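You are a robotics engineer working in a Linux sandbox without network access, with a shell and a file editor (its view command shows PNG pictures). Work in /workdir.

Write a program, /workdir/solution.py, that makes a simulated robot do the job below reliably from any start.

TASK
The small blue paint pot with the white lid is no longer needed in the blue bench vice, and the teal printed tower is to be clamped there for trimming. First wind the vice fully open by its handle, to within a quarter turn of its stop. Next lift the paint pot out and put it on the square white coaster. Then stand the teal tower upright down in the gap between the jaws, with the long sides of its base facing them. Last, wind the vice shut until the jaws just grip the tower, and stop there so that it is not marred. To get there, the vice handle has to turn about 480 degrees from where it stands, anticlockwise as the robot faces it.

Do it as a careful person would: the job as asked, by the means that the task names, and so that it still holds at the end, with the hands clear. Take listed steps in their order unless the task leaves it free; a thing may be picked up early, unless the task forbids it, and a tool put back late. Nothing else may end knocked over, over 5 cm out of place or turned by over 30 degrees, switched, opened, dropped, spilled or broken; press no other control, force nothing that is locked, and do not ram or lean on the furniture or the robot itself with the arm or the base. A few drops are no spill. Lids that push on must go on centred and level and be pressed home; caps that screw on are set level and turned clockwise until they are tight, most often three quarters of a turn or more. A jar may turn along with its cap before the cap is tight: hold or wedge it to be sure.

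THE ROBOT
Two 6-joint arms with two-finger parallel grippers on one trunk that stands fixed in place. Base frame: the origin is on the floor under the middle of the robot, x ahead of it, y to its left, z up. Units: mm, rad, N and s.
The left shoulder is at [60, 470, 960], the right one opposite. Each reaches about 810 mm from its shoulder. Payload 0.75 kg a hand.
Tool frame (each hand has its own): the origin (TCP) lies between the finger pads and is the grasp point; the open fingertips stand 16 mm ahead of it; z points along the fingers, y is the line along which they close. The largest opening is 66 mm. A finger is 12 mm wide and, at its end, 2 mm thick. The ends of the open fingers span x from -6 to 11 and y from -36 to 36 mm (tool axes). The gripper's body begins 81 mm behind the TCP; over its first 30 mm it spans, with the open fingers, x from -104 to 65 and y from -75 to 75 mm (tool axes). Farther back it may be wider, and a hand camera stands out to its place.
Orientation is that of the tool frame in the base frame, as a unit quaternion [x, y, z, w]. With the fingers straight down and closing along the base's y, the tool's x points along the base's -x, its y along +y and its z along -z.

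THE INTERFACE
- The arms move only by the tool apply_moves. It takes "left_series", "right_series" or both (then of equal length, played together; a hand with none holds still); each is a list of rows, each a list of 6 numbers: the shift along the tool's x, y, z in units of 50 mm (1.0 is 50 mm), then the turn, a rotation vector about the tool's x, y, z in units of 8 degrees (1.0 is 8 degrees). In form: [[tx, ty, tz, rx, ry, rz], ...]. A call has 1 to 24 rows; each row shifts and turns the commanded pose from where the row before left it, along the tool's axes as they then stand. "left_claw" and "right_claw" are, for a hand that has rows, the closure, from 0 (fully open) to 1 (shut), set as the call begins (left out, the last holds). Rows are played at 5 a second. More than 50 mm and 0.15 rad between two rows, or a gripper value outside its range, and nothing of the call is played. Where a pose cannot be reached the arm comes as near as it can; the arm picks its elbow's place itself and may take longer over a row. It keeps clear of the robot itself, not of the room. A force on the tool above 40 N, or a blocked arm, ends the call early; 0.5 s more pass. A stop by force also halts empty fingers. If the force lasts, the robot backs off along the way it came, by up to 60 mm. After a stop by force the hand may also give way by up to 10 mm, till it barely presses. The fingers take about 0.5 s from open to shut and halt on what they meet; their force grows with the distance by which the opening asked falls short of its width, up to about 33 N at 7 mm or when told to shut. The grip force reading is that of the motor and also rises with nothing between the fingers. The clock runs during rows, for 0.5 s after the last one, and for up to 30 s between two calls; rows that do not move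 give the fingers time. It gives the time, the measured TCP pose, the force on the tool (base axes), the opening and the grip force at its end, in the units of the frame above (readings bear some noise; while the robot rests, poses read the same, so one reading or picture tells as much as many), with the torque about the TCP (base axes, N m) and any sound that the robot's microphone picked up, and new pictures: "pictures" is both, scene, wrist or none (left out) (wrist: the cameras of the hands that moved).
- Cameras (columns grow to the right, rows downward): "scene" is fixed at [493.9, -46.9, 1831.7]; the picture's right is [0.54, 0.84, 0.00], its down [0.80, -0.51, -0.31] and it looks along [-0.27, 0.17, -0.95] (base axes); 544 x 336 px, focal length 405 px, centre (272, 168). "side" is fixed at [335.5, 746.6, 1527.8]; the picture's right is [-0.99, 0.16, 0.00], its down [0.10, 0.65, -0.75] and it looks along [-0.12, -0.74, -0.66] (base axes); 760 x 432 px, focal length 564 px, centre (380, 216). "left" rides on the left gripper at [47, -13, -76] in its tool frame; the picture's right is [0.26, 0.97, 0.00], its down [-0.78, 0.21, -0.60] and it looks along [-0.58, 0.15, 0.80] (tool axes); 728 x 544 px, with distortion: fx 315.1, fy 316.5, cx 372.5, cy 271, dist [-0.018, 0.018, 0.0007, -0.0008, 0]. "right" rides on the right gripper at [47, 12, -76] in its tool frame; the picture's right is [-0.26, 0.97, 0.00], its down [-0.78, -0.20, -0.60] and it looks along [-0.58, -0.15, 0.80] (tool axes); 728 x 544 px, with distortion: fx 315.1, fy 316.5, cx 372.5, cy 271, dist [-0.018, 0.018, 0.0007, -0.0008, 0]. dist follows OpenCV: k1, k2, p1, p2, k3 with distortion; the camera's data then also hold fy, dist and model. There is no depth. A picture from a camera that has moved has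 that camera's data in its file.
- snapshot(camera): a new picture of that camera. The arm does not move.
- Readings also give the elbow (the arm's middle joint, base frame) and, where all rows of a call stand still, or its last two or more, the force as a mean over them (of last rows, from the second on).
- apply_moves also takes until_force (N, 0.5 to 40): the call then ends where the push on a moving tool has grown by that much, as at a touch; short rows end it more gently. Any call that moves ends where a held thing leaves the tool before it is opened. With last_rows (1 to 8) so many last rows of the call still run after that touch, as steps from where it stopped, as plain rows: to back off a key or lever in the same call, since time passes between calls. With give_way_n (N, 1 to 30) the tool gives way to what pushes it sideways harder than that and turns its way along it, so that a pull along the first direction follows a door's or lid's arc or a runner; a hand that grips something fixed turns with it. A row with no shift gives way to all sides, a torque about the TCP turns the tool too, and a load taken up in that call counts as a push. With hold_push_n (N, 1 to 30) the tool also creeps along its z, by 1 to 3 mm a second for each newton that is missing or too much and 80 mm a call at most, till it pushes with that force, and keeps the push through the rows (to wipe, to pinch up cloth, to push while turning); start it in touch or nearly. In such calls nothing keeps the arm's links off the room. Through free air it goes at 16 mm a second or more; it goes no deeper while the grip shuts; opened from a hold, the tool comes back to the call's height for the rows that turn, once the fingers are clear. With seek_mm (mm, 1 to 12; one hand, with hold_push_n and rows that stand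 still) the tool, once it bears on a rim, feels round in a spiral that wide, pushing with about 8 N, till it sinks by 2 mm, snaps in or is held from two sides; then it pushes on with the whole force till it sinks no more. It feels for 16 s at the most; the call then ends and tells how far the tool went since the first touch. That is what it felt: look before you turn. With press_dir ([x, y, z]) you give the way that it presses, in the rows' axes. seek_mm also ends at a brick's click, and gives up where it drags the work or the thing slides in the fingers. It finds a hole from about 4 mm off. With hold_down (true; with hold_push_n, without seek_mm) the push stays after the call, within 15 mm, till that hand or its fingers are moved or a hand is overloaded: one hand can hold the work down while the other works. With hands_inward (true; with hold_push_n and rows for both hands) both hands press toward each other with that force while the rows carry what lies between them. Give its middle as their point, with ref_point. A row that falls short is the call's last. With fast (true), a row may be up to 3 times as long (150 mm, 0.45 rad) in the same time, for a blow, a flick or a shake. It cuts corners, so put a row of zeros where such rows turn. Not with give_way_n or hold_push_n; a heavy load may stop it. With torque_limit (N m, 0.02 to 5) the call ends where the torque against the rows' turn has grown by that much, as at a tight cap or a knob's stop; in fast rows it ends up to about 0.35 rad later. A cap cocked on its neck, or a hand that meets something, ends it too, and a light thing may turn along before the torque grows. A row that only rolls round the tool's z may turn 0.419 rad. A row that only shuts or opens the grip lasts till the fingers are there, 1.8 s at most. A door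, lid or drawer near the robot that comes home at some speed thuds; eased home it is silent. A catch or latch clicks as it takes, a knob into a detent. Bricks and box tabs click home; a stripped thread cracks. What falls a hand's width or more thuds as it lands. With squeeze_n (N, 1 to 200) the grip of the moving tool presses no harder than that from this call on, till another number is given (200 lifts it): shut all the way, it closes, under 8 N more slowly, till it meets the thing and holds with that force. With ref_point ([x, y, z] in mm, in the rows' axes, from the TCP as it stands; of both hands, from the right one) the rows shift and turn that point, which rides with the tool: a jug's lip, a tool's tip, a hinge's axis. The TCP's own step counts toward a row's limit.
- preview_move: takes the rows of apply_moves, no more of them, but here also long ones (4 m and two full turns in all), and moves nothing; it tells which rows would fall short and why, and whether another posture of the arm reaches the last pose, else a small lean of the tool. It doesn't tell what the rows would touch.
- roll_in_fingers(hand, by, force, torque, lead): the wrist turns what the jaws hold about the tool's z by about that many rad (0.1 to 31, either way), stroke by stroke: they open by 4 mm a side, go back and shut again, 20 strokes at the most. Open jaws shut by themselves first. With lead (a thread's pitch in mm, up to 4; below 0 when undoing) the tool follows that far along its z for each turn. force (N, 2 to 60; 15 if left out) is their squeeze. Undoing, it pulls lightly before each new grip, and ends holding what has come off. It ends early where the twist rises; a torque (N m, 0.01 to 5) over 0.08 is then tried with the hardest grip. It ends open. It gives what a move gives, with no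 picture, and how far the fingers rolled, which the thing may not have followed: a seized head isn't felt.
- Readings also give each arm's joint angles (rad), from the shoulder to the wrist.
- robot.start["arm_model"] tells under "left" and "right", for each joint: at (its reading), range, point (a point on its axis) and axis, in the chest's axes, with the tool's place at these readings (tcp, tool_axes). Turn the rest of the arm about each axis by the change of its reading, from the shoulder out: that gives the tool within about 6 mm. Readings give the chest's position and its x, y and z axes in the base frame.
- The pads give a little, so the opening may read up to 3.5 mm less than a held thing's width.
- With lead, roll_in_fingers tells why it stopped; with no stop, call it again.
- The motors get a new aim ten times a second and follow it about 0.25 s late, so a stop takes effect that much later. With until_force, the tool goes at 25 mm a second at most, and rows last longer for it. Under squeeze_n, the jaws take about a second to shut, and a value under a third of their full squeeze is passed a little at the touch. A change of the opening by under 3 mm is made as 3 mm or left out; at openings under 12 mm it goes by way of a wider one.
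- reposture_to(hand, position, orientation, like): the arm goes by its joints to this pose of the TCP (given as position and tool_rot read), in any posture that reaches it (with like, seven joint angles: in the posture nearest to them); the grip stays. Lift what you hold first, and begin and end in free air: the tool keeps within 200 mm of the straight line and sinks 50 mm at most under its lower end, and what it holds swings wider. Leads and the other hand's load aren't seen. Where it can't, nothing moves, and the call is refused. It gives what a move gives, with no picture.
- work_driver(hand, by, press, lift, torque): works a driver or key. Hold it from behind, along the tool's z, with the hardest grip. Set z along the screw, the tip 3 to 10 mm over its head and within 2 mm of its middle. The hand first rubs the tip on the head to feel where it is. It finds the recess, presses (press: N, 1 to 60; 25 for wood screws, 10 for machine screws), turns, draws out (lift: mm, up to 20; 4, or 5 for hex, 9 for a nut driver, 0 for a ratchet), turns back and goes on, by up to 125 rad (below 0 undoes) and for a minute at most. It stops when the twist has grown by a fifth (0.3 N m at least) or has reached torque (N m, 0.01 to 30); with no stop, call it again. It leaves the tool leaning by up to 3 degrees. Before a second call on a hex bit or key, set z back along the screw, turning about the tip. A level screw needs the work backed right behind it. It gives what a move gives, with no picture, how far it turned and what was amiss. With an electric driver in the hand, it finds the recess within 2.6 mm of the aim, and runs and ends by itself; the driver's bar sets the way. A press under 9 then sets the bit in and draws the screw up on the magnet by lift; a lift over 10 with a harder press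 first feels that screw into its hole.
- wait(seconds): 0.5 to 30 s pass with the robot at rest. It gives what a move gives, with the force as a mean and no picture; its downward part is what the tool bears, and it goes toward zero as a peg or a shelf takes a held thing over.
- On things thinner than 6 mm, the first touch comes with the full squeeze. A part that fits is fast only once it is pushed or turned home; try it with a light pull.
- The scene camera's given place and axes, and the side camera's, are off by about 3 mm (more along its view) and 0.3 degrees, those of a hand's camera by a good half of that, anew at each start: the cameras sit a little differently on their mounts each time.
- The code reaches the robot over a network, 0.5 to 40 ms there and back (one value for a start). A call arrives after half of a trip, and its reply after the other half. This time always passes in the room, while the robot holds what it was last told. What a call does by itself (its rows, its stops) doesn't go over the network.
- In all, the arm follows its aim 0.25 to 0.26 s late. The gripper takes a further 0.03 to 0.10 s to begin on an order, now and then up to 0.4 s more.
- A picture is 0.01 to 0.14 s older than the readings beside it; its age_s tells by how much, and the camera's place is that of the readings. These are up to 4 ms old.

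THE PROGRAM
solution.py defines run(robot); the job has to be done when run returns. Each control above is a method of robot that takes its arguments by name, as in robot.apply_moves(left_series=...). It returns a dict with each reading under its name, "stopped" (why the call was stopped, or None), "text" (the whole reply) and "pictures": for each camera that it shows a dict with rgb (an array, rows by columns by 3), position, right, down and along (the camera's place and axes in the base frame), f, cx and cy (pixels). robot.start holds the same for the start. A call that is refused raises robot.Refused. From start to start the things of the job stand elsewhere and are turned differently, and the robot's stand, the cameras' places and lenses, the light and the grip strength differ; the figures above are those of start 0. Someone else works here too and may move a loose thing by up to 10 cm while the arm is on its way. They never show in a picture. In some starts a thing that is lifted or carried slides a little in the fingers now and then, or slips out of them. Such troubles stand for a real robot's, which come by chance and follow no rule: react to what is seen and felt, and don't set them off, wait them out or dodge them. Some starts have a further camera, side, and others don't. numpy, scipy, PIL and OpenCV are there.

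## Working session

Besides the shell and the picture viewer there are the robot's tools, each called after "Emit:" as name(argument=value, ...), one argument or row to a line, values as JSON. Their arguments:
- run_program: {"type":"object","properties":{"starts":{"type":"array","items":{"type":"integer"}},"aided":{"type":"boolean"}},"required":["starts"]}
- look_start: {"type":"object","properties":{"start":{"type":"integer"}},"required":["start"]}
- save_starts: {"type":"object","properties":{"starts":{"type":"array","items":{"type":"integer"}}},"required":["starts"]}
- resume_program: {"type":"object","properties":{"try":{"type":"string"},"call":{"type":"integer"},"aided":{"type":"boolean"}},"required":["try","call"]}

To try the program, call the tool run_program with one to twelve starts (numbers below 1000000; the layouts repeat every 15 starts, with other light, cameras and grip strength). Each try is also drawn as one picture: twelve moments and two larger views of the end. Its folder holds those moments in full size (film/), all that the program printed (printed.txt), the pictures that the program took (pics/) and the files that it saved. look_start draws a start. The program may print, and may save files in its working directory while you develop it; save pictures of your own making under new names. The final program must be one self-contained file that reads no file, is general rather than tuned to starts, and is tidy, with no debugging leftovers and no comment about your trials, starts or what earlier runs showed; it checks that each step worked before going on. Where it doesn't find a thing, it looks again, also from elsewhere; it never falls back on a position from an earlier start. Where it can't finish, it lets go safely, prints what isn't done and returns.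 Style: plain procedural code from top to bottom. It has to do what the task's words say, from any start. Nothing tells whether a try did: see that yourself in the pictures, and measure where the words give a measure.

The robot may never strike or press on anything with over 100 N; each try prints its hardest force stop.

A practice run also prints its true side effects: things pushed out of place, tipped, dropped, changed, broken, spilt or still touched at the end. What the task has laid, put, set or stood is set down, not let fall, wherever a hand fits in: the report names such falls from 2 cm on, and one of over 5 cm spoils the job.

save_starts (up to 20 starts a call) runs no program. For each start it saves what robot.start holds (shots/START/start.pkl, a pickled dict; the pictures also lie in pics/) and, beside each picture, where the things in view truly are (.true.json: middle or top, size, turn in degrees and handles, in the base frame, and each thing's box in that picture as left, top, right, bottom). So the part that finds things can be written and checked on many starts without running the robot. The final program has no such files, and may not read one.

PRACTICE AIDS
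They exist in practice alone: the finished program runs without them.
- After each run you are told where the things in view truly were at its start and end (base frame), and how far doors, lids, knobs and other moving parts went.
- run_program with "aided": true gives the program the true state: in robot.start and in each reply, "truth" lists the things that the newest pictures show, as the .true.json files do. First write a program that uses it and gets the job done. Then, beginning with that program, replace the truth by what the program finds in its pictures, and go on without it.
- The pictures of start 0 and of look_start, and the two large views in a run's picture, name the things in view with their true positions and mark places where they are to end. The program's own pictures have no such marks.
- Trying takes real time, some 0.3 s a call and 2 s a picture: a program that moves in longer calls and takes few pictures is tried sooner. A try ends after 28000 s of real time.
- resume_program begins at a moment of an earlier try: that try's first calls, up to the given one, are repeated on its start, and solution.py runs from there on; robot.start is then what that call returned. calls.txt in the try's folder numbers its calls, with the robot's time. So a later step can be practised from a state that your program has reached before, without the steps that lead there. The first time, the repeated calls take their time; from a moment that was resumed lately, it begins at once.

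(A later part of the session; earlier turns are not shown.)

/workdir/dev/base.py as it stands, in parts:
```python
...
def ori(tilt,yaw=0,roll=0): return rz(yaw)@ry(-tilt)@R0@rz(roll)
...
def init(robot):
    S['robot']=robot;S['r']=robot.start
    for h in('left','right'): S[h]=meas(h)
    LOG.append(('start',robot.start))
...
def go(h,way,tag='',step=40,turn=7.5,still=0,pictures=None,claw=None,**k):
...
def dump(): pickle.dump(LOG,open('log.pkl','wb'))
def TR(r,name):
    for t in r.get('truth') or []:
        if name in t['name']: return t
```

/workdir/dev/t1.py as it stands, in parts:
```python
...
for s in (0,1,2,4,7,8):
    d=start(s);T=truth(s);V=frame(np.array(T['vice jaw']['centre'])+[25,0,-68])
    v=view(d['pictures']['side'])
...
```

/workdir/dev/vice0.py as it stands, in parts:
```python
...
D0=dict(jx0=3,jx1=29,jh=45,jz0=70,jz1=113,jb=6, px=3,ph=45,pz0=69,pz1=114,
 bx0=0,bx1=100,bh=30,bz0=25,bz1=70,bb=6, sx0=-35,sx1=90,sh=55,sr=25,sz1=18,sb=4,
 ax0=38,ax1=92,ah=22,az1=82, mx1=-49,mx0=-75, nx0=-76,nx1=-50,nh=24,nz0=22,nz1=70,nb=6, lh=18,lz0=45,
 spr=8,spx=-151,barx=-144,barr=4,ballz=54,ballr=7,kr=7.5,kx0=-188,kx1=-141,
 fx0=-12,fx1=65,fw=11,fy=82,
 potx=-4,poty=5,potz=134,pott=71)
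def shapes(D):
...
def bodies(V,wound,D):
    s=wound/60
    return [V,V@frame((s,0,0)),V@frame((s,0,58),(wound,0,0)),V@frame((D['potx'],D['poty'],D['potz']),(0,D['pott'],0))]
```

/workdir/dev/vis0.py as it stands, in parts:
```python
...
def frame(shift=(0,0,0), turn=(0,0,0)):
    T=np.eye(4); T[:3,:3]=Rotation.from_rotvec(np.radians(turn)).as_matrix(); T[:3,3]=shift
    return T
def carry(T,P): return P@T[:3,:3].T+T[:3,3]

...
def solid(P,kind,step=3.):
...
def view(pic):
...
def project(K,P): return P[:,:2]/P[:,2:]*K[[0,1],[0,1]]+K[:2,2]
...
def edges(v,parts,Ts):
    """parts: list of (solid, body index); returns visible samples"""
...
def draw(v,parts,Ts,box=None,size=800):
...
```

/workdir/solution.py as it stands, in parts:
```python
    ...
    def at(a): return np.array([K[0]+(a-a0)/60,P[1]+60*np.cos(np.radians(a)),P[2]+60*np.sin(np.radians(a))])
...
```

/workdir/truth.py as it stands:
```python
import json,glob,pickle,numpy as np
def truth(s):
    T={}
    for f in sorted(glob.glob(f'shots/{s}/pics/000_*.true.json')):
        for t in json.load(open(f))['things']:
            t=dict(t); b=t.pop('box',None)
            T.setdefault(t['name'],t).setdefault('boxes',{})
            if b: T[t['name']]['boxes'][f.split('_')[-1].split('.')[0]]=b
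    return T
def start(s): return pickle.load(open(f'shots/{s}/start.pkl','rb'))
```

View /workdir/v/m.png

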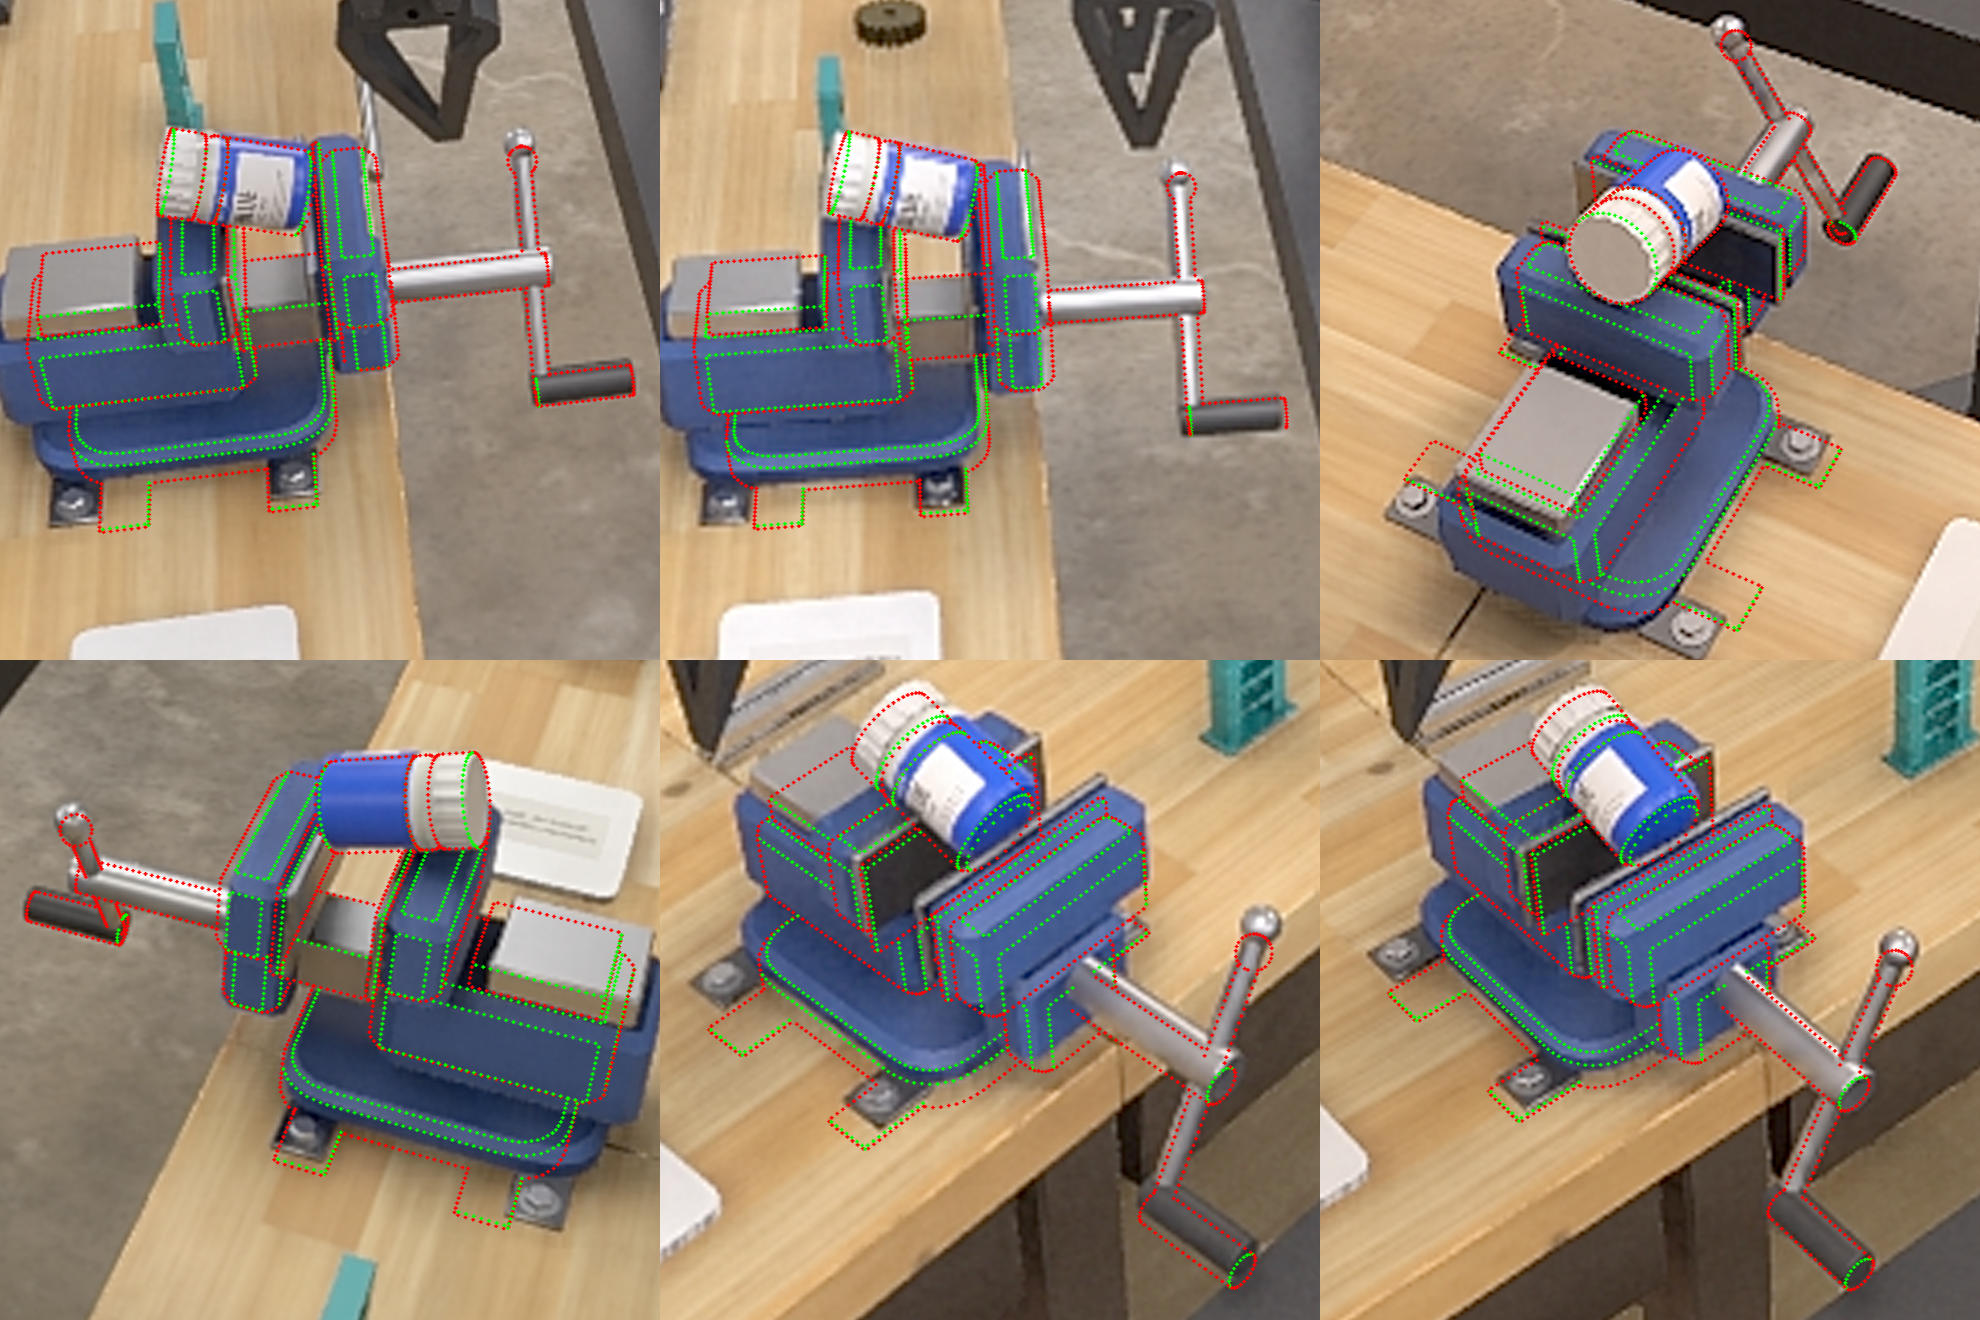

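```bash
cd /workdir; cat > dev/t2.py <<'E'
import sys;sys.path+=['/workdir','/workdir/dev']
from truth import *
from vis0 import *
import pickle
def toolT(r,h):
    T=np.eye(4);T[:3,:3]=Rotation.from_quat(r[h+'_tool_rot']).as_matrix();T[:3,3]=r[h+'_position'];return T
FING=[np.array([(x,y,z) for z,xs,ys in[(16,(-6,8),(0,3)),(-20,(-14,14),(0,20)),(-50,(-22,22),(0,33))] for x in xs for y in ys],float),
      np.array([(x,y,z) for z,xs,ys in[(-25,(-15,15),(20,60)),(-50,(-22,22),(0,60))] for x in xs for y in ys],float)]
if __name__=='__main__':
    L=pickle.load(open('runs/003_start0/log.pkl','rb'));L2=pickle.load(open('runs/002_start0/log.pkl','rb'))
    ims=[]
    for r,h in[(dict(L2)['v1'],'left'),(dict(L2)['r1'],'right'),(dict(L)['pre'],'left'),(dict(L)['grip'],'left')]:
        v=view(r['pictures'][h]);C=np.linalg.inv(v['T'])@toolT(r,h);w=r[h+'_gripper_width']
        print(np.linalg.inv(C).round(3))
        im=(255*(v['rgb']/255.)**.5).astype(np.uint8)[...,::-1].copy()
        for s in(-1,1):
            for F in FING:
                uv=project(v['K'],carry(C,(F+[0,w/2,0])*[1,s,1]))
                cv2.polylines(im,[cv2.convexHull(uv.astype(np.int32))],1,(0,0,255),1)
                for u in uv: cv2.circle(im,tuple(u.astype(int)),2,(0,255,0),-1)
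        cv2.circle(im,tuple(project(v['K'],C[None,:3,3])[0].astype(int)),3,(255,0,255),-1)
        ims.append(im)
    cv2.imwrite('v/m.png',np.vstack([np.hstack(ims[:2]),np.hstack(ims[2:])]))
E
python3 dev/t2.py
```

```text
[[  0.256  -0.776  -0.576  47.476]
 [  0.967   0.206   0.153 -12.145]
 [ -0.     -0.596   0.803 -75.115]
 [  0.      0.      0.      1.   ]]
[[-2.5600e-01 -7.7600e-01 -5.7600e-01  4.6976e+01]
 [ 9.6700e-01 -2.0600e-01 -1.5200e-01  1.2349e+01]
 [-1.0000e-03 -5.9600e-01  8.0300e-01 -7.5828e+01]
 [ 0.0000e+00  0.0000e+00  0.0000e+00  1.0000e+00]]
[[  0.256  -0.776  -0.577  47.318]
 [  0.967   0.205   0.153 -12.235]
 [ -0.     -0.597   0.802 -75.293]
 [  0.      0.      0.      1.   ]]
[[ 2.5600e-01 -7.7500e-01 -5.7800e-01  4.7535e+01]
 [ 9.6700e-01  2.0500e-01  1.5400e-01 -1.2048e+01]
 [-1.0000e-03 -5.9800e-01  8.0200e-01 -7.5617e+01]
 [ 0.0000e+00  0.0000e+00  0.0000e+00  1.0000e+00]]
```

View /workdir/v/m.png

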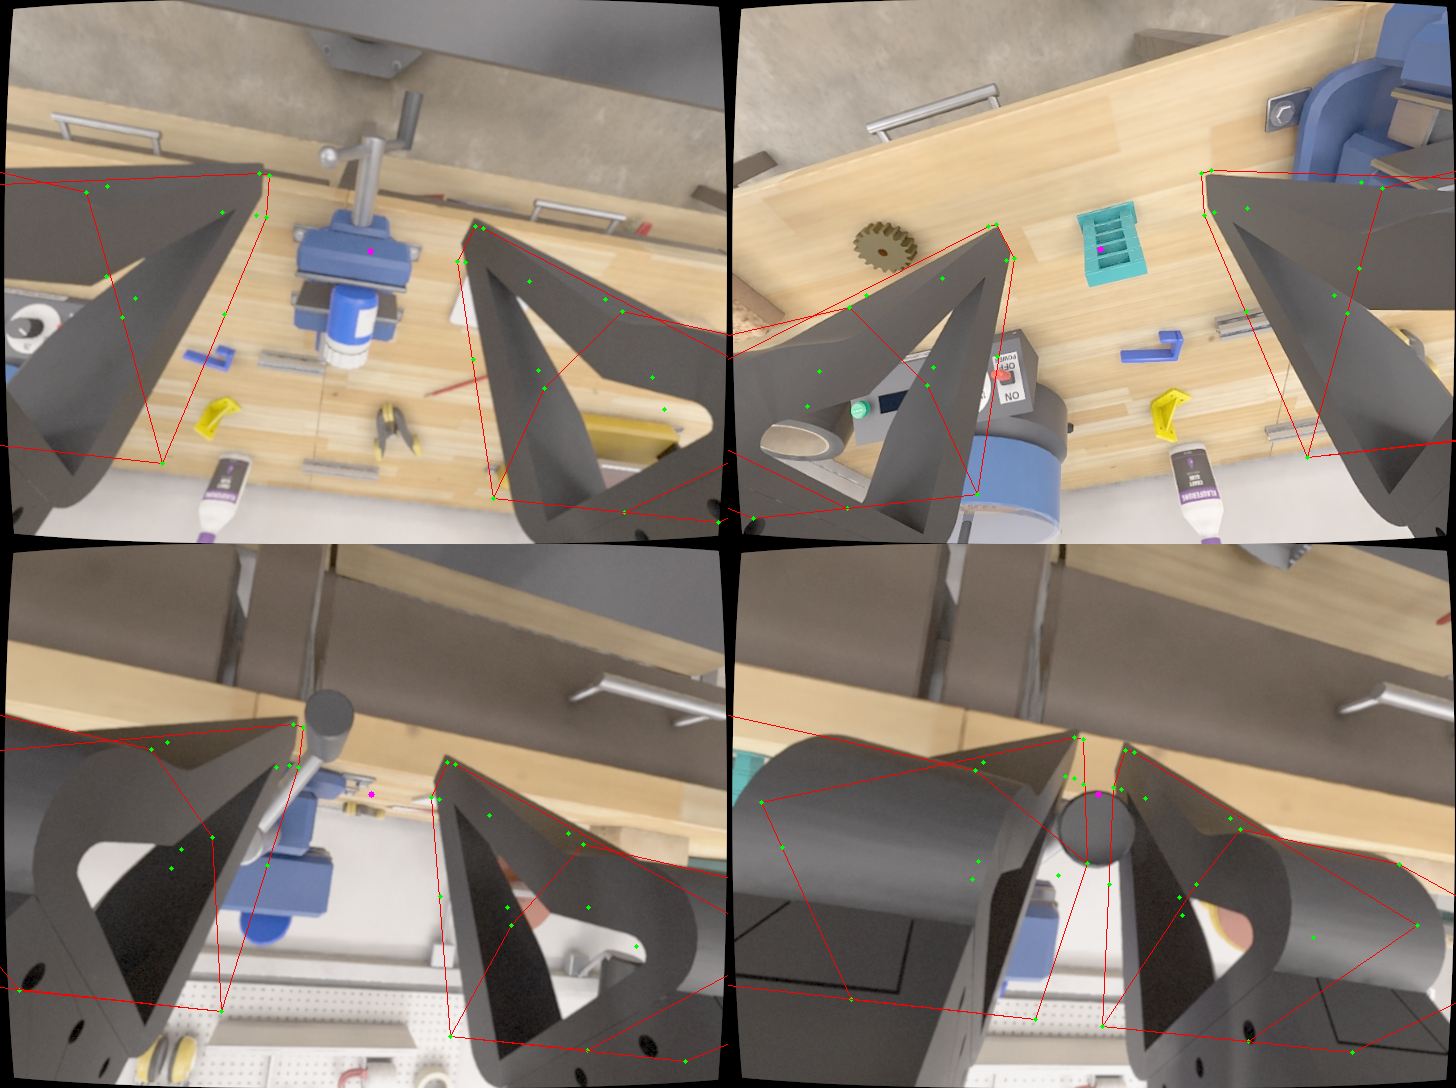

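```bash
cd /workdir; cat >> dev/vis0.py <<'E'

def toolT(r,h):
    T=np.eye(4);T[:3,:3]=Rotation.from_quat(r[h+'_tool_rot']).as_matrix();T[:3,3]=r[h+'_position'];return T
FINGER=[np.array([(x,y,z) for z,xs,ys in part for x in xs for y in ys],float) for part in
   ([(16,(-6,8),(0,4)),(-20,(-14,18),(3,22)),(-62,(-28,22),(7,40))],[(-22,(-16,18),(20,90)),(-62,(-28,22),(7,90))])]
def handview(r,h):
    v=view(r['pictures'][h]);v['tool']=toolT(r,h);C=np.linalg.inv(v['T'])@v['tool'];w=r[h+'_gripper_width']
    m=np.zeros(v['rgb'].shape[:2],np.uint8)
    for s in(-1,1):
        for F in FINGER:
            P=carry(C,(F+[0,w/2,0])*[1,s,1]);P[:,2]=np.maximum(P[:,2],5)
            cv2.fillConvexPoly(m,cv2.convexHull(project(v['K'],P).astype(np.int32)),1)
    m|=(v['rgb'].max(2)==0).astype(np.uint8)
    v['hidden']=cv2.dilate(m,np.ones((13,13),np.uint8))>0
    return v
def sample(im,uv): return cv2.remap(im,uv[...,0].astype(np.float32),uv[...,1].astype(np.float32),cv2.INTER_LINEAR,borderMode=cv2.BORDER_REPLICATE)
def match(v,e,reach):
    t=np.arange(-reach-1,reach+1.01,.5)
    uv=e['uv'][:,None]+t[None,:,None]*e['n'][:,None]
    tone=sample(v['tone'],uv);S=np.linalg.norm(tone[:,4:]-tone[:,:-4],axis=2)/.12
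    S=S/np.sqrt(1+S*S/2)*.6
    b=sample(v['blue'],uv);db=(b[:,:-4]-b[:,4:])/.25
    isb=np.isin(e['kind'],('blue','paint'));bb=np.isin(e['beyond'],('blue','paint'))
    pol=(isb*1.-bb)*e['rim']
    k=db*pol[:,None];k=np.maximum(k,0);k=k/np.sqrt(1+k*k/4)
    S=np.where(pol[:,None]!=0,S*np.clip(k,0,1)+k*.3,S)
    t=t[2:-2]
    if 'hidden' in v: S=S*(sample(v['hidden'].astype(np.float32),uv[:,2:-2])<.5)
    peak=(S[:,1:-1]>=S[:,:-2])&(S[:,1:-1]>S[:,2:])&(S[:,:-2]>0)&(S[:,2:]>0)
    sc=S[:,1:-1]*peak*np.exp(-.5*(t[1:-1]/reach/.7)**2)
    j=sc.argmax(1)+1;i=np.arange(len(j));a,b,c=S[i,j-1],S[i,j],S[i,j+1]
    off=t[j]+.25*(a-c)/np.minimum(a-2*b+c,-1e-6)*peak[i,j-1]
    return off,np.clip(b-.08,0,1)*peak[i,j-1]
def fit(v,parts,place,x,sigma,reaches=(14,10,7,5,3,2.5),x0=None):
    x=np.array(x,float);x0=x.copy() if x0 is None else np.array(x0,float);sigma=np.array(sigma,float);body=np.array([b for s,b in parts])
    for reach in reaches:
        e=edges(v,parts,place(x))
        off,w=match(v,e,reach);w=w*e['w']
        P=np.array([parts[k][0]['at'][i] for k,i in zip(e['part'],e['idx'])]);b=body[e['part']]
        def res(x):
            Ts=np.array(place(x))[b]
            return ((project(v['K'],np.einsum('nij,nj->ni',Ts[:,:3,:3],P)+Ts[:,:3,3])-e['uv'])*e['n']).sum(1)-off
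        for c in(1,.6,.4,.3):
            r=res(x);J=np.array([(res(x+d)-r)/1e-2 for d in np.eye(len(x))*1e-2]).T
            s=max(.6,reach*c*.6);ww=w/(1+(r/s)**2)**2/(s*s*10)
            H=J.T@(J*ww[:,None])+np.diag(sigma**-2)
            x=x-np.linalg.solve(H,J.T@(ww*r)+(x-x0)/sigma**2)
    return x,(w*(np.abs(r)<1.2)).sum(),H
E
sed -i 's/^D0=dict.*/D0=dict(jx0=3,jx1=32,jh=45,jz0=70,jz1=117,jb=6, px=4,ph=45,pz0=69,pz1=118,/; s/bx1=100/bx1=118/; s/sx0=-35,sx1=90,sh=55,sr=25,sz1=18/sx0=-30,sx1=108,sh=52,sr=25,sz1=18/; s/ax0=38,ax1=92/ax0=50,ax1=108/; s/ballz=54/ballz=60/; s/fx0=-12,fx1=65,fw=11,fy=82/fx0=-10,fx1=89,fw=11,fy=76/' dev/vice0.py
cat > dev/ba.py <<'E'
import sys;sys.path+=['/workdir','/workdir/dev']
from truth import *
from vice0 import *
import pickle,os,json
np.set_printoptions(precision=1,suppress=True,linewidth=200)
D=dict(D0)
if os.path.exists('dev/D.json'): D.update(json.load(open('dev/D.json')))
views=[]
for s in range(15):
    d=start(s);T=truth(s);V=frame(np.array(T['vice jaw']['centre'])+[25,0,-68])
    v=view(d['pictures']['side']);v['V']=V;v['sig']=[3,3,5,.3,.3,.3];v['name']=f's{s}';views.append(v)
for tag,r in pickle.load(open('runs/002_start0/log.pkl','rb')):
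    for h in('left','right'):
        if h in (r.get('pictures') or {}) and tag in('start','v1','v2','v3','v4','v5','v6','r4'):
            v=handview(r,h);v['V']=frame((394,70,860));v['sig']=[10,10,10,4,4,4];v['name']=tag+h;views.append(v)
def placer(v,D):
    def place(x):
        C=np.linalg.inv(v['T']@frame(x[:3],x[3:6]))
        return [C@B for B in bodies(v['V'],480,D)]
    return place
def silhouette(v,parts,Ts):
    m=np.zeros(v['rgb'].shape[:2],np.float32)
    for s,b in sorted(parts,key=lambda p:-carry(Ts[p[1]],p[0]['P']).mean(0)[2]):
        cv2.fillConvexPoly(m,cv2.convexHull(project(v['K'],carry(Ts[b],s['P'])).astype(np.int32)),float(s['kind'] in('blue','paint')))
    return m
parts=[(solid(P,k),b) for P,k,b in shapes(D)]
for v in views:
    x=np.zeros(6)
    if 'hidden' in v:
        m=silhouette(v,parts,placer(v,D)(x));ev=((v['blue']>.3)*2.-1)*~v['hidden']
        sc=cv2.matchTemplate(cv2.copyMakeBorder(ev.astype(np.float32),50,50,50,50,0),m,cv2.TM_CCORR)
        du,dv=np.array(cv2.minMaxLoc(sc)[3])-50;x[3]=np.degrees(dv/315);x[4]=-np.degrees(du/315)
    v['x'],sc,H=fit(v,parts,placer(v,D),x,v['sig'],x0=np.zeros(6),reaches=(14,14,10,10,7,5,3,2.5) if 'hidden' in v else (5,4,3,2))
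keys=[k for k in D if k not in('poty','potx','potz')]
for it in range(int(sys.argv[1])):
    parts=[(solid(P,k),b) for P,k,b in shapes(D)]
    alts=[(dict(D,**{k:D[k]+.05})) for k in keys];altP=[[P for P,_,_ in shapes(a)] for a in alts]
    A=np.eye(len(keys))/3**2;g=np.zeros(len(keys));body=np.array([b for s,b in parts])
    for v in views:
        v['x'],sc,H=fit(v,parts,placer(v,D),v['x'],v['sig'],x0=np.zeros(6),reaches=(3,))
        e=edges(v,parts,placer(v,D)(v['x']));off,w=match(v,e,4 if it<3 else 2.5);w=w*e['w']
        def res(x,Ps,DD):
            Ts=placer(v,DD)(x);Q=np.zeros((len(off),3))
            for k,(s,b) in enumerate(parts):
                m=e['part']==k;i=e['idx'][m];P=Ps[k]
                Q[m]=carry(Ts[b],P[s['a'][i]]*(1-s['t'][i])+P[s['b'][i]]*s['t'][i])
            return ((project(v['K'],Q)-e['uv'])*e['n']).sum(1)-off
        P0=[s['P'] for s,b in parts];r=res(v['x'],P0,D)
        Jx=np.array([(res(v['x']+d,P0,D)-r)/.01 for d in np.eye(6)*.01]).T
        Jd=np.array([(res(v['x'],p,a)-r)/.05 for p,a in zip(altP,alts)]).T
        ww=w/(1+(r/(2 if it<3 else 1))**2)/4
        sg=np.array(v['sig'],float)
        Hx=np.linalg.inv(Jx.T@(Jx*ww[:,None])+np.diag(sg**-2));B=Jd.T@(Jx*ww[:,None])
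        A+=Jd.T@(Jd*ww[:,None])-B@Hx@B.T;g+=Jd.T@(ww*r)-B@Hx@(Jx.T@(ww*r)+v['x']/sg**2)
    dd=-np.linalg.solve(A,g)
    for k,d in zip(keys,dd):D[k]=round(float(D[k]+d),2)
    print(it,np.abs(dd).max())
print({k:round(x,1) for k,x in D.items()});json.dump(D,open('dev/D.json','w'))
parts=[(solid(P,k),b) for P,k,b in shapes(D)]
for v in views: print(v['name'],v['x'])
ims=[draw(v,parts,placer(v,D)(v['x']),size=660) for v in [views[i] for i in(2,7,-1,-3,-4,-6)]]
cv2.imwrite('v/m.png',np.vstack([np.hstack(ims[:3]),np.hstack(ims[3:])]))
E
time python3 dev/ba.py 8
```

```text
0 4.588318961139376
1 2.966065512327184
2 1.385244317185134
3 0.6725076740816753
4 0.5297515017581218
5 0.5740300108547518
6 0.5158961417847105
7 0.40267156993999287
{'jx0': 0.4, 'jx1': 32.1, 'jh': 49.1, 'jz0': 67.3, 'jz1': 114.3, 'jb': 4.1, 'px': 3.0, 'ph': 49.3, 'pz0': 71.9, 'pz1': 116.0, 'bx0': 1.7, 'bx1': 114.3, 'bh': 31.0, 'bz0': 16.1, 'bz1': 68.5, 'bb': 6.4, 'sx0': -34.4, 'sx1': 103.6, 'sh': 54.1, 'sr': 25.1, 'sz1': 16.1, 'sb': 5.2, 'ax0': 43.0, 'ax1': 104.8, 'ah': 24.9, 'az1': 83.0, 'mx1': -46.0, 'mx0': -71.0, 'nx0': -75.7, 'nx1': -45.5, 'nh': 29.8, 'nz0': 25.1, 'nz1': 69.5, 'nb': 5.3, 'lh': 16.8, 'lz0': 39.0, 'spr': 9.4, 'spx': -156.1, 'barx': -145.4, 'barr': 4.5, 'ballz': 59.3, 'ballr': 7.4, 'kr': 8.7, 'kx0': -191.1, 'kx1': -141.3, 'fx0': -15.3, 'fx1': 84.3, 'fw': 11.5, 'fy': 78.0, 'potx': -4, 'poty': 5, 'potz': 134, 'pott': 74.4}
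s0 [ 0.3  0.5  0.4 -0.1  0.2  0. ]
s1 [ 1.1  0.1 -0.4 -0.   0.2 -0.1]
s2 [ 0.5  0.6 -2.3  0.   0.1 -0. ]
s3 [-0.3 -0.9 -0.2  0.1  0.1  0.1]
s4 [-0.2  0.2 -1.1 -0.1 -0.   0.1]
s5 [ 0.8  0.3  1.  -0.   0.2 -0. ]
s6 [ 0.2 -0.2 -1.8  0.   0.  -0. ]
s7 [ 0.7  1.  -3.6 -0.3 -0.  -0.2]
s8 [ 0.7  0.6 -1.2 -0.2  0.1 -0.1]
s9 [ 0.6 -0.9  3.7  0.2  0.   0. ]
s10 [ 1.1 -0.3  1.2  0.1  0.1 -0. ]
s11 [ 0.8 -0.6 -0.5  0.   0.2 -0.1]
s12 [ 0.4  0.1  3.5 -0.  -0.  -0.1]
s13 [-0.8  0.1 -3.  -0.  -0.1 -0.1]
s14 [ 0.5  0.5 -2.3 -0.1  0.1 -0.2]
startleft [ 4.7  2.  -6.1  3.6 -4.3  2.1]
startright [ 9.7 -5.2 -6.6 -0.1  2.8  1.5]
v1left [ 7.9  3.4 -5.1  3.8 -4.   3.2]
v2left [ 5.3 -2.5 -3.3  3.3 -2.1  1.2]
v3left [ 6.6 -1.  -3.8  3.4  1.6  2.6]
v4left [ 4.4  2.8 -1.3 -4.  -3.4  0.4]
v5left [ 4.1  8.4  0.1 -3.4 -1.1  0.5]
v6left [ 7.7 -0.9  2.7 -2.1 -6.6  2.5]
r4right [ 8.8  3.1  6.8 -2.9 -1.3 -1.5]
real	0m19.123s
user	0m37.184s
sys	0m0.279s
```

View /workdir/v/m.png

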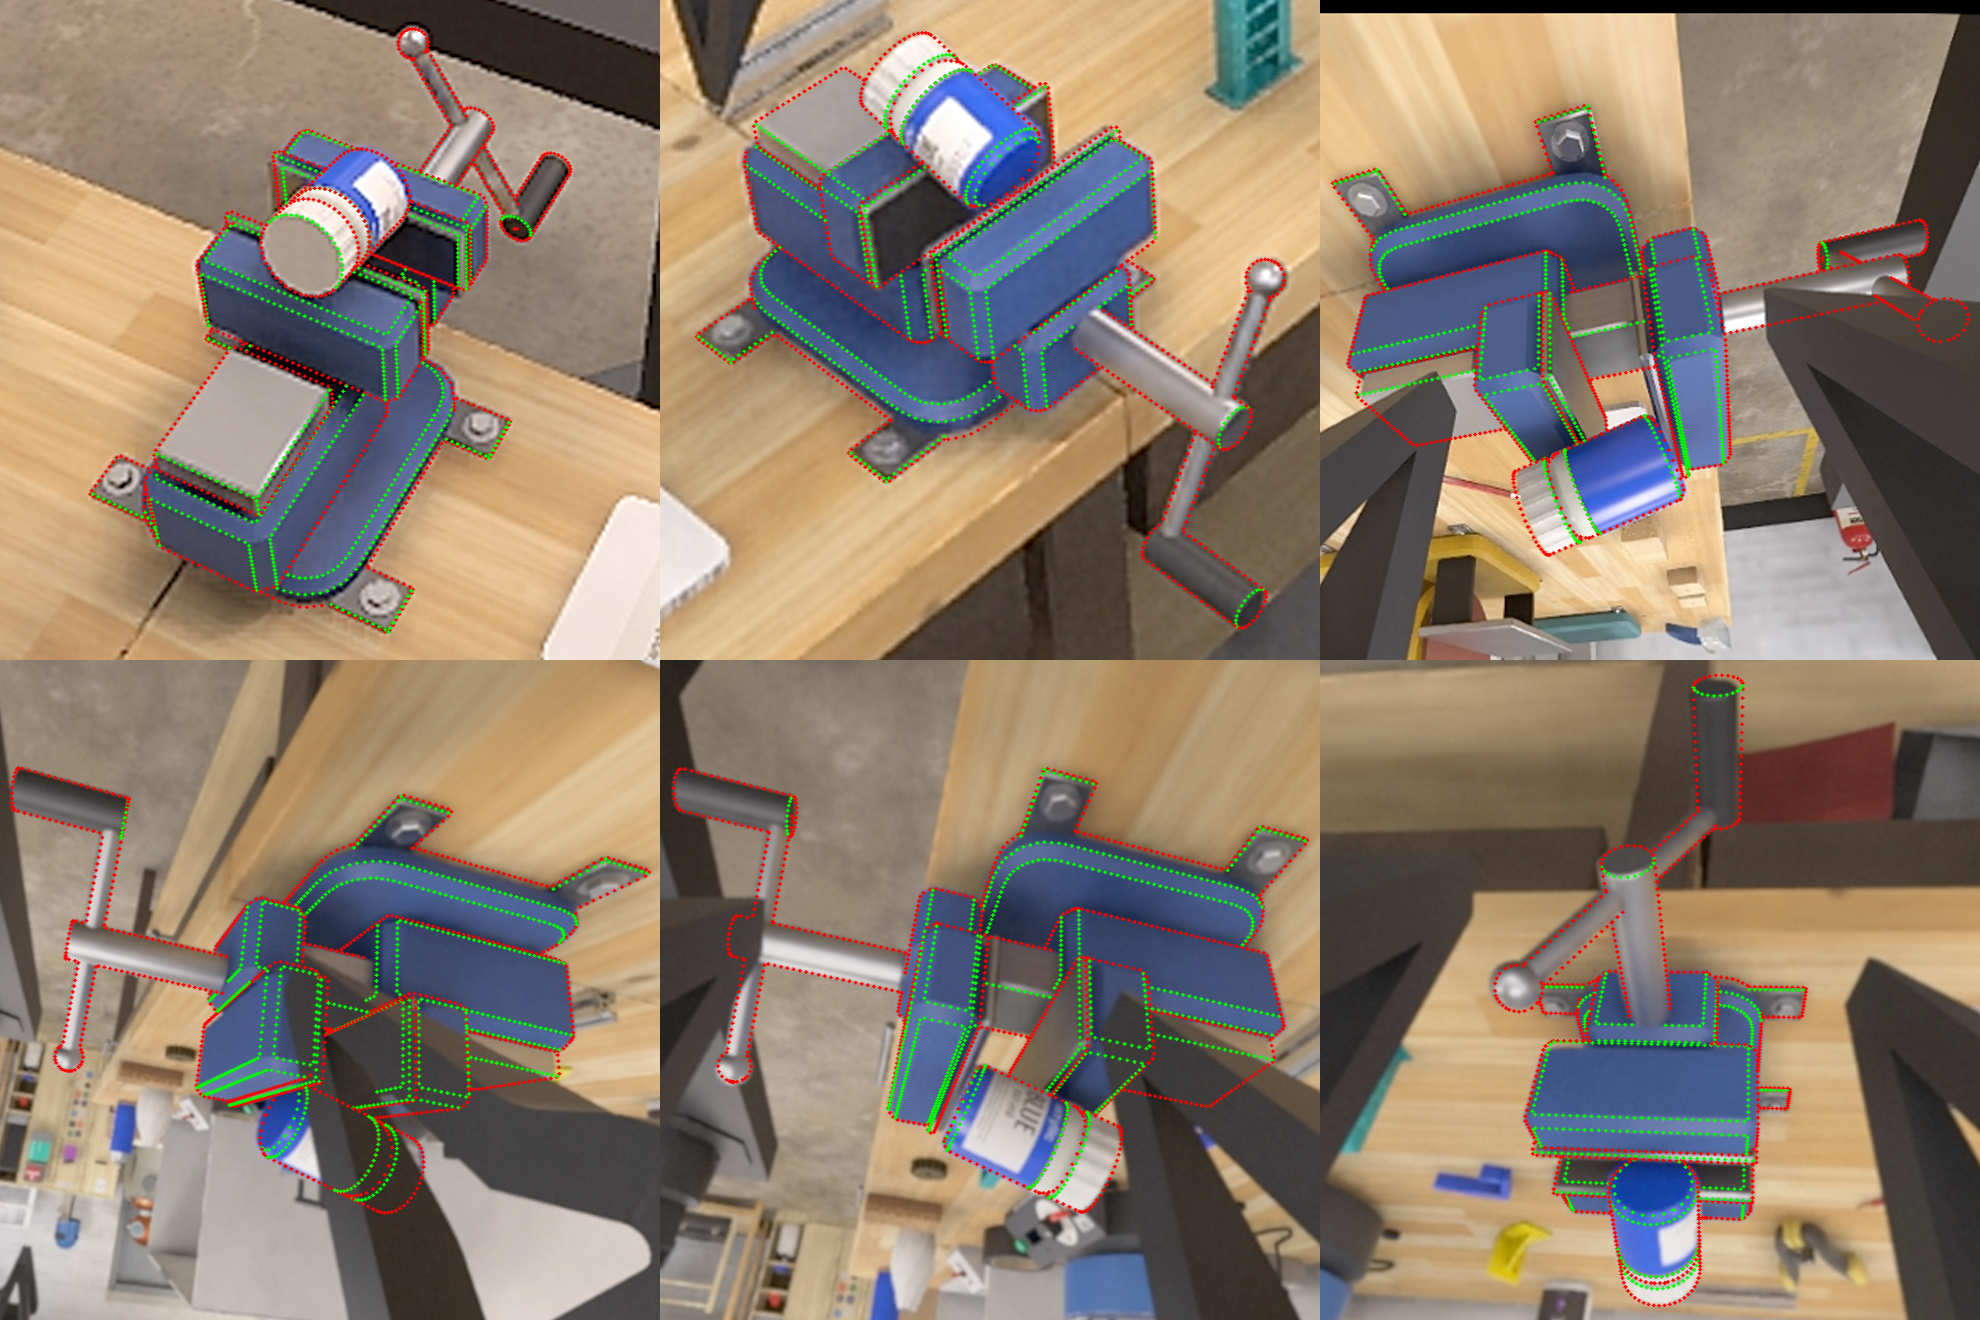

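```bash
cd /workdir; cat >> dev/base.py <<'E'
class Arm:
    def __init__(s,d,h):
        m=d['arm_model'][h]; s.idx=[0,1,3,4,5,6]
        s.at=np.array(m['at'])[s.idx]; s.ax=np.array(m['axis'])[s.idx]; s.ax/=np.linalg.norm(s.ax,axis=1)[:,None]
        s.pt=np.array(m['point'])[s.idx]+d['chest position']; s.rg=np.array(m['range'])[s.idx]
        s.tcp=np.array(m['tcp'])+d['chest position']; s.R=Rot.from_matrix(np.array(m['tool_axes']).T).as_matrix()
    def fk(s,q,full=False):
        R=np.eye(3);t=np.zeros(3);A=[];P=[]
        for i in range(6):
            A.append(R@s.ax[i]);P.append(R@s.pt[i]+t)
            Ri=Rot.from_rotvec(s.ax[i]*(q[i]-s.at[i])).as_matrix()
            t=t+R@(s.pt[i]-Ri@s.pt[i]);R=R@Ri
        p=R@s.tcp+t
        if full: return p,R@s.R,np.array(A),np.array(P)
        return p,R@s.R
    def ik(s,p,R,q0,n=40):
        q=np.array(q0,float)
        for _ in range(n):
            pp,RR,A,P=s.fk(q,True)
            e=np.r_[p-pp,200*Rot.from_matrix(R@RR.T).as_rotvec()]
            if np.linalg.norm(e)<.1:break
            J=np.vstack([np.cross(A,pp-P).T,200*A.T])
            dq=np.linalg.solve(J.T@J+25*np.eye(6),J.T@e)
            dq*=min(1,.3/np.abs(dq).max())
            q=np.clip(q+dq,s.rg[:,0]+.06,s.rg[:,1]-.06)
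        return q,np.linalg.norm(e)
def path_ok(a,q,p0,R0_,p1,R1):
    w=Rot.from_matrix(R0_.T@R1).as_rotvec()
    for t in np.linspace(0,1,8)[1:]:
        q,e=a.ik(p0+(p1-p0)*t,R0_@Rot.from_rotvec(w*t).as_matrix(),q)
        if e>1 or q[4]<.3:return None
    return q
E
cat > dev/e3.py <<'E'
def run(robot):
    init(robot)
    V=np.array(TR(robot.start,'vice jaw')['centre'])+[25,0,-68]
    rng=np.random.default_rng(1)
    for h,o,sg in(('left','right',1),('right','left',-1)):
        go(o,[([230,-sg*330,1150],ori(0))],'away')
        a=Arm(robot.start,h);n=0
        for k in range(400):
            q=np.array(S['r'][h+'_joint angles'])[a.idx]
            R=ori(rng.uniform(-25,50),-sg*rng.uniform(-30,110),0)
            d=R@np.array([-.33+rng.normal()*.08,rng.normal()*.08+.1*sg,.93]);d/=np.linalg.norm(d)
            cam=V+[rng.uniform(-70,20),0,80]-d*rng.uniform(190,280)
            p=cam-R@np.array([47,-12*sg,-76])
            if p[2]<V[2]+165 or p[1]*sg<-120:continue
            if path_ok(a,q,*S[h],p,R) is None:continue
            go(h,[(p,R)],'v%d'%n,still=2,pictures='wrist');n+=1
            if n>=16:break
    dump()
E
cat dev/base.py dev/e3.py > solution.py
```

```text
(no output)
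```

Emit:
run_program(
  starts=[0,5],
  aided=true,
)

```text
start 0: the program crashed; ended at 0 s after 0 calls; force stops 0; side effects: none; picture: runs/005_start0/film.png
truly, at the start (base frame, mm): vice handle middle [268.0, 76.0, 907.0], turned to 480.0 degrees (shut 0.0, open 2400.0); settled paint pot middle [390.0, 75.0, 994.0], turned -179.0 degrees; blank coaster middle [430.0, 260.0, 863.0], turned 180.0 degrees; stringy test tower middle [430.0, -140.0, 899.0], turned -90.0 degrees; bench vice jaw gap top [375.0, 70.0, 928.0], turned -90.0 degrees; vice jaw middle [369.0, 70.0, 928.0], slid to 8.0 (shut 0.0, open 40.0); pencil middle [590.0, 290.0, 864.0], turned -50.0 degrees; extrusion offcut middle [600.0, 0.0, 870.0], turned 180.0 degrees; tarnished brass gear middle [400.0, -330.0, 867.0], turned 180.0 degrees; rough wood offcut middle [430.0, 500.0, 877.0], turned 180.0 degrees; polishing tumbler power switch middle [548.0, -285.0, 910.0], turned to -0.0 degrees (shut 0.0, open 44.0); wall hook middle [609.0, -130.0, 868.0], turned -106.0 degrees
truly, at the end (base frame, mm): vice handle middle [268.0, 76.0, 907.0], turned to 480.0 degrees (shut 0.0, open 2400.0); settled paint pot middle [390.0, 75.0, 994.0], turned -179.0 degrees; blank coaster middle [430.0, 260.0, 863.0], turned 180.0 degrees; stringy test tower middle [430.0, -140.0, 899.0], turned -90.0 degrees; bench vice jaw gap top [375.0, 70.0, 928.0], turned -90.0 degrees; vice jaw middle [369.0, 70.0, 928.0], slid to 8.0 (shut 0.0, open 40.0); pencil middle [590.0, 290.0, 864.0], turned -50.0 degrees; extrusion offcut middle [600.0, 0.0, 870.0], turned 180.0 degrees; tarnished brass gear middle [400.0, -330.0, 867.0], turned 180.0 degrees; rough wood offcut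 middle [430.0, 500.0, 877.0], turned 180.0 degrees; polishing tumbler power switch middle [548.0, -285.0, 910.0], turned to -0.0 degrees (shut 0.0, open 44.0); wall hook middle [609.0, -130.0, 868.0], turned -106.0 degrees
truly, parts that move: vice handle turns from 0 (shut) to 2400 (open) degrees: 480 at the start, 480 to 480 on the way, 480 at the end; vice jaw slides from 0 (shut) to 40 (open) mm: 8 at the start, 8 to 8 on the way, 8 at the end; polishing tumbler power switch turns from 0 (shut) to 44 (open) degrees: -0 at the start, -0 to -0 on the way, -0 at the end
Traceback (most recent call last):
  File "solution.py", line 81, in run
    V=np.array(TR(robot.start,'vice jaw')['centre'])+[25,0,-68]
               ~~~~~~~~~~~~~~~~~~~~~~~~~~^^^^^^^^^^
KeyError: 'centre'

start 5: the program crashed; ended at 0 s after 0 calls; force stops 0; side effects: none; picture: runs/005_start5/film.png
truly, at the start (base frame, mm): vice handle middle [218.0, 27.0, 907.0], turned to 480.0 degrees (shut 0.0, open 2400.0); settled paint pot middle [340.0, 25.0, 994.0], turned -179.0 degrees; blank coaster middle [380.0, 210.0, 863.0], turned 180.0 degrees; stringy test tower middle [380.0, -190.0, 899.0], turned -90.0 degrees; bench vice jaw gap top [325.0, 20.0, 928.0], turned -90.0 degrees; vice jaw middle [319.0, 20.0, 928.0], slid to 8.0 (shut 0.0, open 40.0); extrusion offcut middle [550.0, -50.0, 870.0], turned 180.0 degrees; wall hook middle [558.0, -180.0, 868.0], turned -106.0 degrees; pencil middle [540.0, 240.0, 864.0], turned -50.0 degrees; polishing tumbler power switch middle [498.0, -335.0, 910.0], turned to -0.0 degrees (shut 0.0, open 44.0); tarnished brass gear middle [350.0, -380.0, 867.0], turned 180.0 degrees; rough wood offcut middle [380.0,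 450.0, 877.0], turned 180.0 degrees; polishing tumbler timer dial middle [505.0, -388.0, 911.0], turned to 0.0 degrees (shut 0.0, open 120.0)
truly, at the end (base frame, mm): vice handle middle [218.0, 27.0, 907.0], turned to 480.0 degrees (shut 0.0, open 2400.0); settled paint pot middle [340.0, 25.0, 994.0], turned -179.0 degrees; blank coaster middle [380.0, 210.0, 863.0], turned 180.0 degrees; stringy test tower middle [380.0, -190.0, 899.0], turned -90.0 degrees; bench vice jaw gap top [325.0, 20.0, 928.0], turned -90.0 degrees; vice jaw middle [319.0, 20.0, 928.0], slid to 8.0 (shut 0.0, open 40.0); extrusion offcut middle [550.0, -50.0, 870.0], turned 180.0 degrees; wall hook middle [558.0, -180.0, 868.0], turned -106.0 degrees; pencil middle [540.0, 240.0, 864.0], turned -50.0 degrees; polishing tumbler power switch middle [498.0, -335.0, 910.0], turned to -0.0 degrees (shut 0.0, open 44.0); tarnished brass gear middle [350.0, -380.0, 867.0], turned 180.0 degrees; rough wood offcut middle [380.0, 450.0, 877.0], turned 180.0 degrees; polishing tumbler timer dial middle [505.0, -388.0, 911.0], turned to 0.0 degrees (shut 0.0, open 120.0)
truly, parts that move: vice handle turns from 0 (shut) to 2400 (open) degrees: 480 at the start, 480 to 480 on the way, 480 at the end; vice jaw slides from 0 (shut) to 40 (open) mm: 8 at the start, 8 to 8 on the way, 8 at the end; polishing tumbler power switch turns from 0 (shut) to 44 (open) degrees: -0 at the start, -0 to -0 on the way, -0 at the end; polishing tumbler timer dial turns from 0 (shut) to 120 (open) degrees: 0 at the start, 0 to 0 on the way, 0 at the end
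Traceback (most recent call last):
  File "solution.py", line 81, in run
    V=np.array(TR(robot.start,'vice jaw')['centre'])+[25,0,-68]
               ~~~~~~~~~~~~~~~~~~~~~~~~~~^^^^^^^^^^
KeyError: 'centre'
```

```bash
cd /workdir; sed -i "s/if name in t\['name'\]: return t/if t['name'].endswith(name): return t/" dev/base.py; cat dev/base.py dev/e3.py > solution.py
```

```text
(no output)
```

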